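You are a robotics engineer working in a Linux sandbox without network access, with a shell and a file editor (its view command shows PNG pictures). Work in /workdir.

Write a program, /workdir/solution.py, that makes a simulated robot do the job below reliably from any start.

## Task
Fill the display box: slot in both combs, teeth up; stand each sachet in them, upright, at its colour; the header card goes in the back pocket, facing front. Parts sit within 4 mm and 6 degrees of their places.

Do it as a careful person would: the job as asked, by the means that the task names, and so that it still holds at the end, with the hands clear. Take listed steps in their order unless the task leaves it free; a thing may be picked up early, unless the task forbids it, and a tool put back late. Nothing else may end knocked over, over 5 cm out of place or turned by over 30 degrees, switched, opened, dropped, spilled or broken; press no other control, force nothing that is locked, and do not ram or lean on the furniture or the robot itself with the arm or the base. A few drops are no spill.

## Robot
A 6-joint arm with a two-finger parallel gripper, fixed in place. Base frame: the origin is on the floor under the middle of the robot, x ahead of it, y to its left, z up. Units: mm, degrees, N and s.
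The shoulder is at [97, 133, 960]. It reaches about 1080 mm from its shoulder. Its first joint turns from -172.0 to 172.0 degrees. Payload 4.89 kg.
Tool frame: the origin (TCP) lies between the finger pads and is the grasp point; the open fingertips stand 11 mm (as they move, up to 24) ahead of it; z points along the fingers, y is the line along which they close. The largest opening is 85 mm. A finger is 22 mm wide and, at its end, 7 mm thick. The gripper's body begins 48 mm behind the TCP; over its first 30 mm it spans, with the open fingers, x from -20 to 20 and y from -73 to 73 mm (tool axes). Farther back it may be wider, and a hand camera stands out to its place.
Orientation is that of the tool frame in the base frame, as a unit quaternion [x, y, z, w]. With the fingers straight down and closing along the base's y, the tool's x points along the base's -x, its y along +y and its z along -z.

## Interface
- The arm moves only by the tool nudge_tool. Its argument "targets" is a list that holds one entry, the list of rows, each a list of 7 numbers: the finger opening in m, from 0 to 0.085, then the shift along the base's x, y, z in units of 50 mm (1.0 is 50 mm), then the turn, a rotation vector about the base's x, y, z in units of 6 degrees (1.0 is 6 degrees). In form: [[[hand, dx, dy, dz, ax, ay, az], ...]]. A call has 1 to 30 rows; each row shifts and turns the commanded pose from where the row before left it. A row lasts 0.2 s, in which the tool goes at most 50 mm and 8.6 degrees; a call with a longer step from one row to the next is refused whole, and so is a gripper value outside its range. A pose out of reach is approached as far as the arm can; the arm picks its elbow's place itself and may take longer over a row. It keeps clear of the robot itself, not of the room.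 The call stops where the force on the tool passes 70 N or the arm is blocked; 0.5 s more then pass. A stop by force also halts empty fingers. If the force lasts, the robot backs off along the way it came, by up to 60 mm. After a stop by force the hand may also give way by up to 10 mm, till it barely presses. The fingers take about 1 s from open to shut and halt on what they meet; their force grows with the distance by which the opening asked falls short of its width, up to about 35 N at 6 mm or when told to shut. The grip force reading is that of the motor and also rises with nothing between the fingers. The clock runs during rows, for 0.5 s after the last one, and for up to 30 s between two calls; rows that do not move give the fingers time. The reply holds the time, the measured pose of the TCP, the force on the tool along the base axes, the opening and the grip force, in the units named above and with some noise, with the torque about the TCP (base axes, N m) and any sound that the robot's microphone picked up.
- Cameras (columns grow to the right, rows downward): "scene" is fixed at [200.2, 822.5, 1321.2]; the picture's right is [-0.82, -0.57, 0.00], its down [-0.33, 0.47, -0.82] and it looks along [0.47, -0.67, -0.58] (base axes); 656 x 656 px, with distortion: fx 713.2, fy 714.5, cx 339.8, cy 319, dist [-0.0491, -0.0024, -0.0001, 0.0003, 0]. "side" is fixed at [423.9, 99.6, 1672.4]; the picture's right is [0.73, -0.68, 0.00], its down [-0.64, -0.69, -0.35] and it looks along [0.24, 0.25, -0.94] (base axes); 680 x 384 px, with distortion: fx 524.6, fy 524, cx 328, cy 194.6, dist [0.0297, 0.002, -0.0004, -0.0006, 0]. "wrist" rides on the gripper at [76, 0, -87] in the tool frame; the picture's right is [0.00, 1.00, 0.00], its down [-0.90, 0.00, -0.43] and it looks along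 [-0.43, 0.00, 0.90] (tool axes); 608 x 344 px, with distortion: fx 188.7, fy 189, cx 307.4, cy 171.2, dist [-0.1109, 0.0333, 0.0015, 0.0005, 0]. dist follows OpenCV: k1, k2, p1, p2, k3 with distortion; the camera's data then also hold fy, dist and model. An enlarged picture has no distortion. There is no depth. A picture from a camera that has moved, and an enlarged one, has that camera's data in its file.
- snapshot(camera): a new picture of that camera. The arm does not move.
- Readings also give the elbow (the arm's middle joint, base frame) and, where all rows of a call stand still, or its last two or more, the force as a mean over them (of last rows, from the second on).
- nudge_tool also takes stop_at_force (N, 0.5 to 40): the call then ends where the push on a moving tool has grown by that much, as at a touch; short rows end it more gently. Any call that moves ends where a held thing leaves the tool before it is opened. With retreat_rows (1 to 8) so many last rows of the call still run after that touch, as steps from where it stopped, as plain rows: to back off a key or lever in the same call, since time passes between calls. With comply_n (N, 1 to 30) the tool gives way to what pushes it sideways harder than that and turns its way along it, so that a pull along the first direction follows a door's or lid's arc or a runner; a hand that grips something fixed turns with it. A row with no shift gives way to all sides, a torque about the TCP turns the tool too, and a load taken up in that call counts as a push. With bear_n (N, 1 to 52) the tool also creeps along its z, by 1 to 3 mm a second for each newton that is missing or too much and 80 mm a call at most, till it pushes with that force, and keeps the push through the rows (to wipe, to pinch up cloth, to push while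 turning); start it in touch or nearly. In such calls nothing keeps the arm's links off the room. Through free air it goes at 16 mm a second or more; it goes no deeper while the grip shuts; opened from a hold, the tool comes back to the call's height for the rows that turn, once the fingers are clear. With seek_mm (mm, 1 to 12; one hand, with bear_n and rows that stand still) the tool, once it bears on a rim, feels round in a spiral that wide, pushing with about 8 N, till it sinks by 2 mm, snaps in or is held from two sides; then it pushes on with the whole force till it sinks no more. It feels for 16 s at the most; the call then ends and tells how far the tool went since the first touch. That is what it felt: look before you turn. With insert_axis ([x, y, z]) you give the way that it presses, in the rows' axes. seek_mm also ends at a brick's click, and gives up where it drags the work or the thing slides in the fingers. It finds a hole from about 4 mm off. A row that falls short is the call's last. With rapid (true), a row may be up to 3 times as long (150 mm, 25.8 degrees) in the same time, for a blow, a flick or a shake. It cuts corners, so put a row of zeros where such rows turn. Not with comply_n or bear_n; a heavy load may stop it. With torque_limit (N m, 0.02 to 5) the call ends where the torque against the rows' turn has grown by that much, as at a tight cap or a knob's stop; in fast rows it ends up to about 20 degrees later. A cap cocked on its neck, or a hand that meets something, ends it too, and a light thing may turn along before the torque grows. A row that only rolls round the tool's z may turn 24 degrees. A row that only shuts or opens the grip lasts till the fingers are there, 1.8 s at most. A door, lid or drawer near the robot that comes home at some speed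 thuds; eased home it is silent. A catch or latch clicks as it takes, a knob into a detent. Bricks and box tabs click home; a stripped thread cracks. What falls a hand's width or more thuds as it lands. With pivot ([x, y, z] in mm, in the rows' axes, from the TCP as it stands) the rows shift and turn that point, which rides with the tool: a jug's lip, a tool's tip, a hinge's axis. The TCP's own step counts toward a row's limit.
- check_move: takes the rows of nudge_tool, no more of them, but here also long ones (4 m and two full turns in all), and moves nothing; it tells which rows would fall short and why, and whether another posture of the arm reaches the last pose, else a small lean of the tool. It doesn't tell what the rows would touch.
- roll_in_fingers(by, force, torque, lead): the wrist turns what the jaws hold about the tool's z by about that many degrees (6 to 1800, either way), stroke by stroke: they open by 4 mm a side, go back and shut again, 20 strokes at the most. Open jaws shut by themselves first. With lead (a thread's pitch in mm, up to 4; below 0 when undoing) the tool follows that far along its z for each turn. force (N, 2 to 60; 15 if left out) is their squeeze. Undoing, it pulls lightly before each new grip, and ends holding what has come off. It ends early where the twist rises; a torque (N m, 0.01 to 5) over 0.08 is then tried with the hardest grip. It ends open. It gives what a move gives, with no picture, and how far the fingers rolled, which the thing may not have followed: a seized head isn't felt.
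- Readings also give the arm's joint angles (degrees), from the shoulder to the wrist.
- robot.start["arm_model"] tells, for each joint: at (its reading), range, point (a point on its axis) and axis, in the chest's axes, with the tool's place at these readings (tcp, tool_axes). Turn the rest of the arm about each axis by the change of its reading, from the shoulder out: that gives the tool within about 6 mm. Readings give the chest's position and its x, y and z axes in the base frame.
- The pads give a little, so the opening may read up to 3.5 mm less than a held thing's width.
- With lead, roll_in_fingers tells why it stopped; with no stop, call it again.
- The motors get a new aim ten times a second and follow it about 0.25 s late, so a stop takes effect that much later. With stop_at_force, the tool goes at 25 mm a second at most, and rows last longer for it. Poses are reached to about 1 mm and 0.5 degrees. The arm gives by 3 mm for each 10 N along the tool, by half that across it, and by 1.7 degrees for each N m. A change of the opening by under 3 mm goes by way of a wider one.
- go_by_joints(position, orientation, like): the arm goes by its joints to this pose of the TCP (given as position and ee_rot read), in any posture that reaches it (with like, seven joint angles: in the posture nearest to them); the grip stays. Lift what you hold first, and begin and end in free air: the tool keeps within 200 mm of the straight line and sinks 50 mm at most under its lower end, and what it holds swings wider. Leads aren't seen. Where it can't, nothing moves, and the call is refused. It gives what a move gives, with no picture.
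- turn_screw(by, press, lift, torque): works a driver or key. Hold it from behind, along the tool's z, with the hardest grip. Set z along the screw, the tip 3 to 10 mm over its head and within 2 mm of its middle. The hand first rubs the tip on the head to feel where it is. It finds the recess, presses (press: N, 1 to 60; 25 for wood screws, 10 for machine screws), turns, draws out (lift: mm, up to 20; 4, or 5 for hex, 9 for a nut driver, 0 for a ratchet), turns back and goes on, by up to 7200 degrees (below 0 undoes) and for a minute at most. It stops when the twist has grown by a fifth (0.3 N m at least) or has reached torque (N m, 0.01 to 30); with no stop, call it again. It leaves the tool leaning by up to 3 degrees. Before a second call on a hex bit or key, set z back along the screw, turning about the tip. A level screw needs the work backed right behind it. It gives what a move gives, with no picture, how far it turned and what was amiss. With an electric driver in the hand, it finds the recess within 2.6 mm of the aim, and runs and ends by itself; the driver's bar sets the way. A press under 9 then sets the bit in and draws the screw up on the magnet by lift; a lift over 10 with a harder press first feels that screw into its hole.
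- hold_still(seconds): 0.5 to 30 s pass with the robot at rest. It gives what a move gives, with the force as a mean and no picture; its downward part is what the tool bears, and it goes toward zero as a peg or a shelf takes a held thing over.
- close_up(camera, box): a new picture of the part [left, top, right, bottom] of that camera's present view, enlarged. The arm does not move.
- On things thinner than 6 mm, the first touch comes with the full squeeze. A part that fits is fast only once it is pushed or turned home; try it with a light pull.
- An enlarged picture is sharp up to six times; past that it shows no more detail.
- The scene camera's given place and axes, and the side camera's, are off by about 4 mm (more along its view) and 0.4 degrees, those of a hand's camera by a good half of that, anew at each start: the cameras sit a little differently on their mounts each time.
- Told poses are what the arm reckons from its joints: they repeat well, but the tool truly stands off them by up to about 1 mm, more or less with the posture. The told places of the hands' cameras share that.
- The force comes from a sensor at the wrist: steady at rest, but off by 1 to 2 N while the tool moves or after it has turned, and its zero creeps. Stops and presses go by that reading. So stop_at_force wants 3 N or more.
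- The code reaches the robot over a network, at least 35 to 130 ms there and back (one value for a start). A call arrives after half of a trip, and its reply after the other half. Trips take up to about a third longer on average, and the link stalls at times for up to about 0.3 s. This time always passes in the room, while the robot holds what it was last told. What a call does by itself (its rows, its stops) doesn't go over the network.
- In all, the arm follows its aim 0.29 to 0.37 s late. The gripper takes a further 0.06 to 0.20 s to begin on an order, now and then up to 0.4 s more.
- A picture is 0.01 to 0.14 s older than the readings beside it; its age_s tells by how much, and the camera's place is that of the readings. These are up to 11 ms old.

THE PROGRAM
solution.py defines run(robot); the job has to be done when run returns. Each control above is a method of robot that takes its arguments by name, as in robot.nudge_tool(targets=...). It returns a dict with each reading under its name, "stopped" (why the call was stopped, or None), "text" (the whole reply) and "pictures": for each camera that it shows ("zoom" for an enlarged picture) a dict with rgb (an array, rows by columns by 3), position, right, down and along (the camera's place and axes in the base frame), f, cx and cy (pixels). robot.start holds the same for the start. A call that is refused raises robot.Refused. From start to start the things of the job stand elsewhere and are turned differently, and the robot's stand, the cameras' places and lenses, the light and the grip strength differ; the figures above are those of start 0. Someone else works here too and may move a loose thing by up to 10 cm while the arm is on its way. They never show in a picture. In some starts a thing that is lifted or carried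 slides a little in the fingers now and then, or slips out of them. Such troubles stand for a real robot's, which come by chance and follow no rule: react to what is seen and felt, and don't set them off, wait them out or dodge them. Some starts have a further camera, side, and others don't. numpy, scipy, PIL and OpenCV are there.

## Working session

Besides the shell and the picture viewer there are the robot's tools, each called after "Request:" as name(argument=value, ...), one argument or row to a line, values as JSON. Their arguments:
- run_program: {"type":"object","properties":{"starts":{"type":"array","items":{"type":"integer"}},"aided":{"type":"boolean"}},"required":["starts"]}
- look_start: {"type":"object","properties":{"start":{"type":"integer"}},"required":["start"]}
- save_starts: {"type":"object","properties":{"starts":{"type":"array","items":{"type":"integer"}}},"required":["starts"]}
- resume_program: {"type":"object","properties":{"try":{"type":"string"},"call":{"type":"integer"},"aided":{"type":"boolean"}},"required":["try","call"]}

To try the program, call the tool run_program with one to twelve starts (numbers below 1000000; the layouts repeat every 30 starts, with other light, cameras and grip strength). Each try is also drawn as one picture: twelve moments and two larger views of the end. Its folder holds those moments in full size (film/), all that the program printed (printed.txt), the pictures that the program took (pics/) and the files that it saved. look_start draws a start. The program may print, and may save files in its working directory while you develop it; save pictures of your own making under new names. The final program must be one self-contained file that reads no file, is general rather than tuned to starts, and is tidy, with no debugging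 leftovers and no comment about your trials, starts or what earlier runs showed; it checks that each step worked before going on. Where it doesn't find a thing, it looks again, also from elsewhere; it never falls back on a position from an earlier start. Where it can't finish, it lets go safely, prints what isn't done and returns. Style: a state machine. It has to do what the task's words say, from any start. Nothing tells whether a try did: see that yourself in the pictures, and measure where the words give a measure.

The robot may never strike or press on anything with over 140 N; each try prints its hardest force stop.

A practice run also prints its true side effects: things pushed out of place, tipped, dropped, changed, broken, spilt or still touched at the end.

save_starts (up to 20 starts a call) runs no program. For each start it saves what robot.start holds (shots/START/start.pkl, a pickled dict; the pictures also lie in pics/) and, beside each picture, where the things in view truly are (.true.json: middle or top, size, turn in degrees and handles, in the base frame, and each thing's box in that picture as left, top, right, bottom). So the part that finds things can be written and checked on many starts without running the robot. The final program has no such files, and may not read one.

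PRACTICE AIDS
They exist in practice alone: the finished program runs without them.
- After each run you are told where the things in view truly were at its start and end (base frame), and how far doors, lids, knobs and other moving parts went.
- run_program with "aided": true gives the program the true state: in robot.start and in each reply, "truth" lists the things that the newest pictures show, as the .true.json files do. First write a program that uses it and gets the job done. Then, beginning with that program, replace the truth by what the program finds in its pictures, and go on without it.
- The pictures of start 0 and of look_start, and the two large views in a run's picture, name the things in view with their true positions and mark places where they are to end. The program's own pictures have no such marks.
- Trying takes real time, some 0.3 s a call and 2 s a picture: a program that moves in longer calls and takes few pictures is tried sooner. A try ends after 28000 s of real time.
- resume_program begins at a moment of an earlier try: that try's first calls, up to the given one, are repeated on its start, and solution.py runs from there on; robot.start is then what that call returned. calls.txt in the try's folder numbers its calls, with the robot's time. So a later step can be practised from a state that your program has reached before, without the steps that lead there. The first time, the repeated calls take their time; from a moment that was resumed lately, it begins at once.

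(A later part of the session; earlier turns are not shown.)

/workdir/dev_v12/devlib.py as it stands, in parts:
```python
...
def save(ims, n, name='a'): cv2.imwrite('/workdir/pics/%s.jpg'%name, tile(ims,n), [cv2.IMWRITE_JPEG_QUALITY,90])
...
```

```bash
cd /workdir; cat > dev/judge054.py <<'E'
import numpy as np
D={248:"753 380 -25|738 349 764 404|693 404 674 414 711 396|770 368 751 377 731 385|829 340 809 349 790 358|778 435",
249:"760 323 -46|778 342 735 300|727 352 711 367 696 383|771 306 741 337 756 320|816 259 801 275 786 290|804 368",
250:"690 463 -46|709 482 666 439|626 523 642 507 657 492|671 476 687 461 701 447|746 399 731 414 717 431|734 507",
251:"783 509 -43|801 529 759 485|749 537 733 552 717 566|796 493 764 522 779 508|845 447 828 462 811 478|824 554",
252:"805 344 -48|825 362 780 321|773 374 759 390 744 406|788 358 802 342 817 325|861 276 845 294 830 310|851 386",
253:"915 389 -38|894 362 931 410|878 413 844 439 861 426|930 375 911 386 895 400|963 347 980 333 946 360|951 436",
254:"725 410 -43|702 385 743 429|692 436 676 452 659 466|738 393 707 422 722 407|785 348 769 364 754 378|767 456",
255:"831 388 -38|847 409 810 361|794 412 777 425 760 439|845 372 811 399 828 386|896 333 880 345 862 359|868 437",
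256:"774 464 147|793 493 760 442|813 445 849 421 831 433|777 467 759 479 794 456|705 514 723 503 740 491|741 413",
257:"690 385 -45|709 403 666 360|626 443 656 412 641 427|673 397 687 383 703 368|749 322 733 337 718 352|733 430",
258:"793 493 -45|812 512 768 469|744 536 759 521 729 552|804 475 789 490 774 506|850 429 834 444 819 460|836 534",
259:"747 442 -39|764 463 725 416|711 467 679 495 694 480|761 426 744 440 727 454|794 398 810 385 777 414|785 490"}
E
sed -n '/^for s,l/,$p' dev/judge045.py >> dev/judge054.py; python3 dev/judge054.py
python3 - <<'E'
from PIL import Image, ImageDraw
import glob
im=Image.new('RGB',(1600,1200))
for i,s in enumerate(range(248,260)):
    f=sorted(glob.glob(f'runs/054_start{s}/pics/*_zoom.png'))[-1]
    a=Image.open(f).convert('RGB').resize((532,300)); ImageDraw.Draw(a).text((4,4),str(s),fill=(255,255,0)); im.paste(a,(533*(i%3),300*(i//3)))
im.save('pics/end054.jpg',quality=88)
E
cmp solution.py final_v4.py && echo same; cat runs/054_start*/printed.txt | sort | uniq -c
```

```text
248 comb 0.7 mint 2.2 chamomile 1.0 hibiscus 0.6 card 1.2
249 comb 1.2 mint 2.1 chamomile 1.9 hibiscus 1.2 card 2.3
250 comb 1.0 mint 2.1 chamomile 2.4 hibiscus 1.6 card 1.3
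251 comb 1.2 mint 2.2 chamomile 2.3 hibiscus 2.2 card 0.9
252 comb 0.9 mint 1.3 chamomile 0.8 hibiscus 2.4 card 0.9
253 comb 0.5 mint 1.2 chamomile 2.4 hibiscus 0.7 card 2.4
254 comb 0.3 mint 1.3 chamomile 0.5 hibiscus 0.7 card 1.0
255 comb 0.5 mint 1.8 chamomile 1.3 hibiscus 0.9 card 1.0
256 comb 0.7 mint 1.3 chamomile 0.9 hibiscus 1.0 card 0.8
257 comb 1.0 mint 1.0 chamomile 1.2 hibiscus 1.3 card 1.6
258 comb 1.0 mint 1.5 chamomile 1.3 hibiscus 1.7 card 2.5
259 comb 1.0 mint 2.5 chamomile 1.8 hibiscus 2.2 card 0.7
same
     12 The display box is filled.
```

View /workdir/pics/end054.jpg

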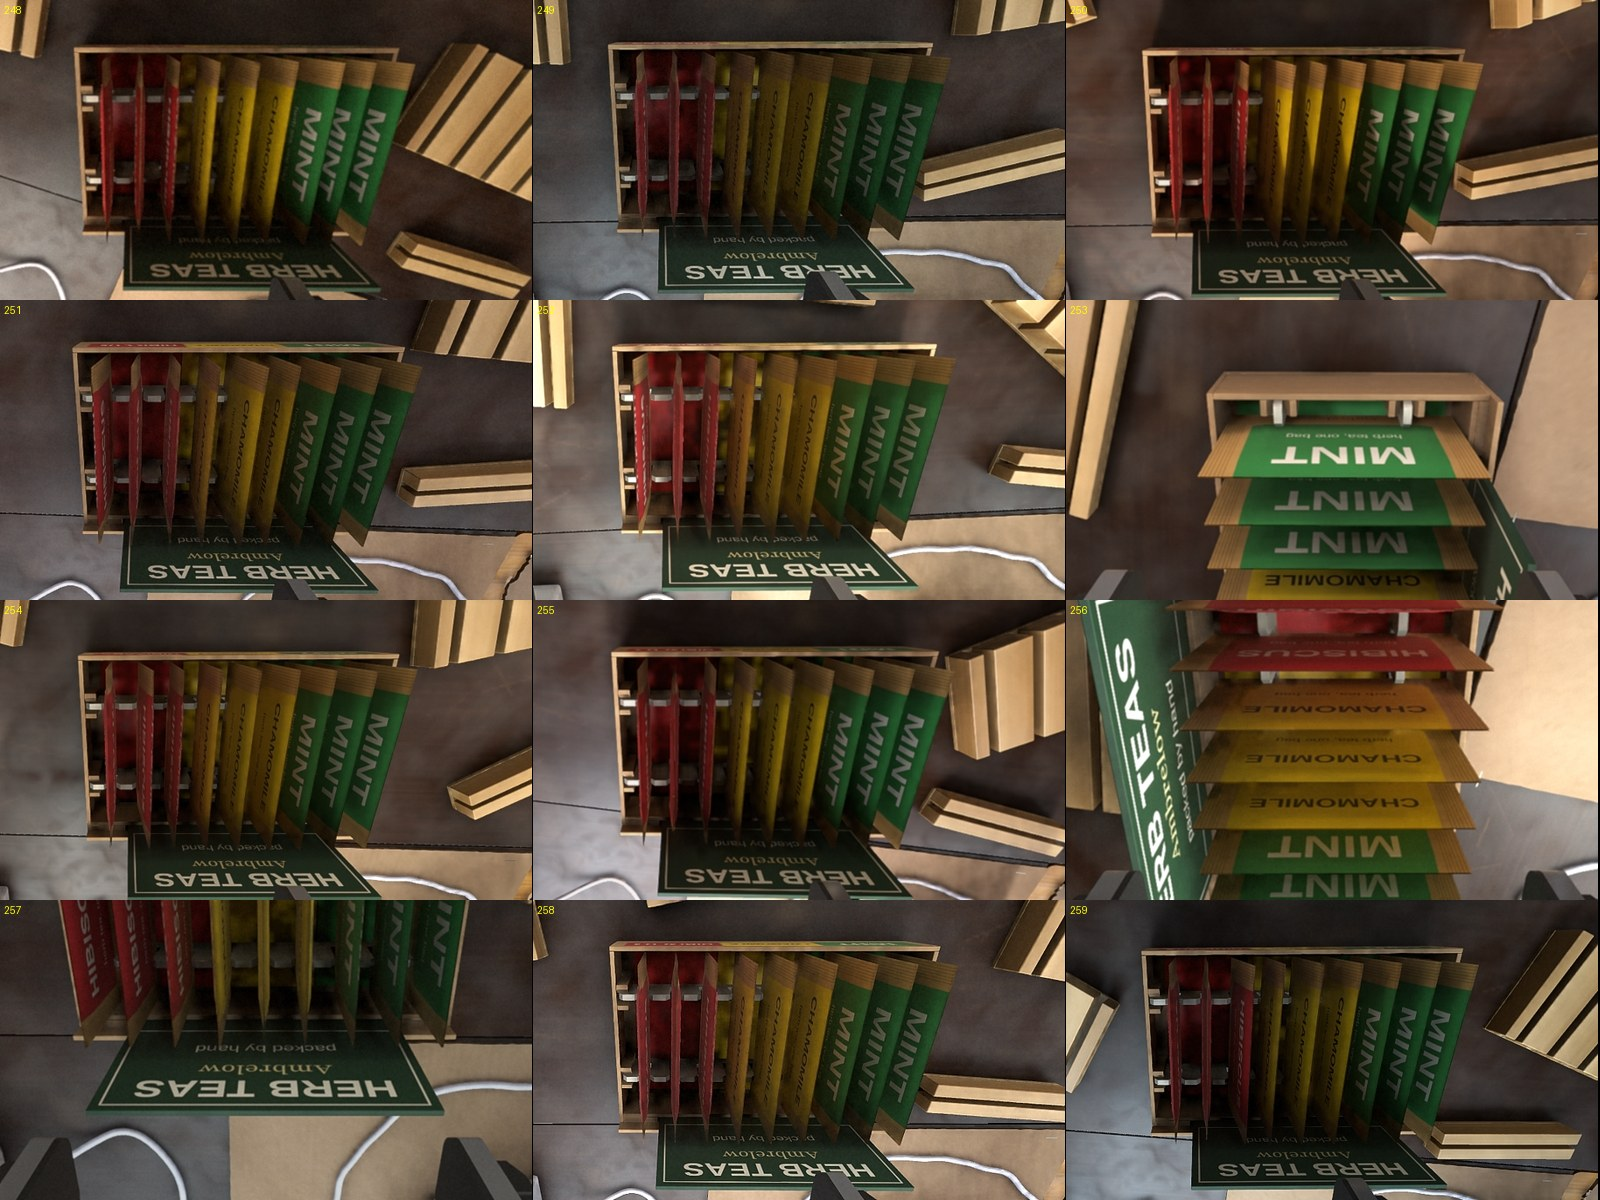

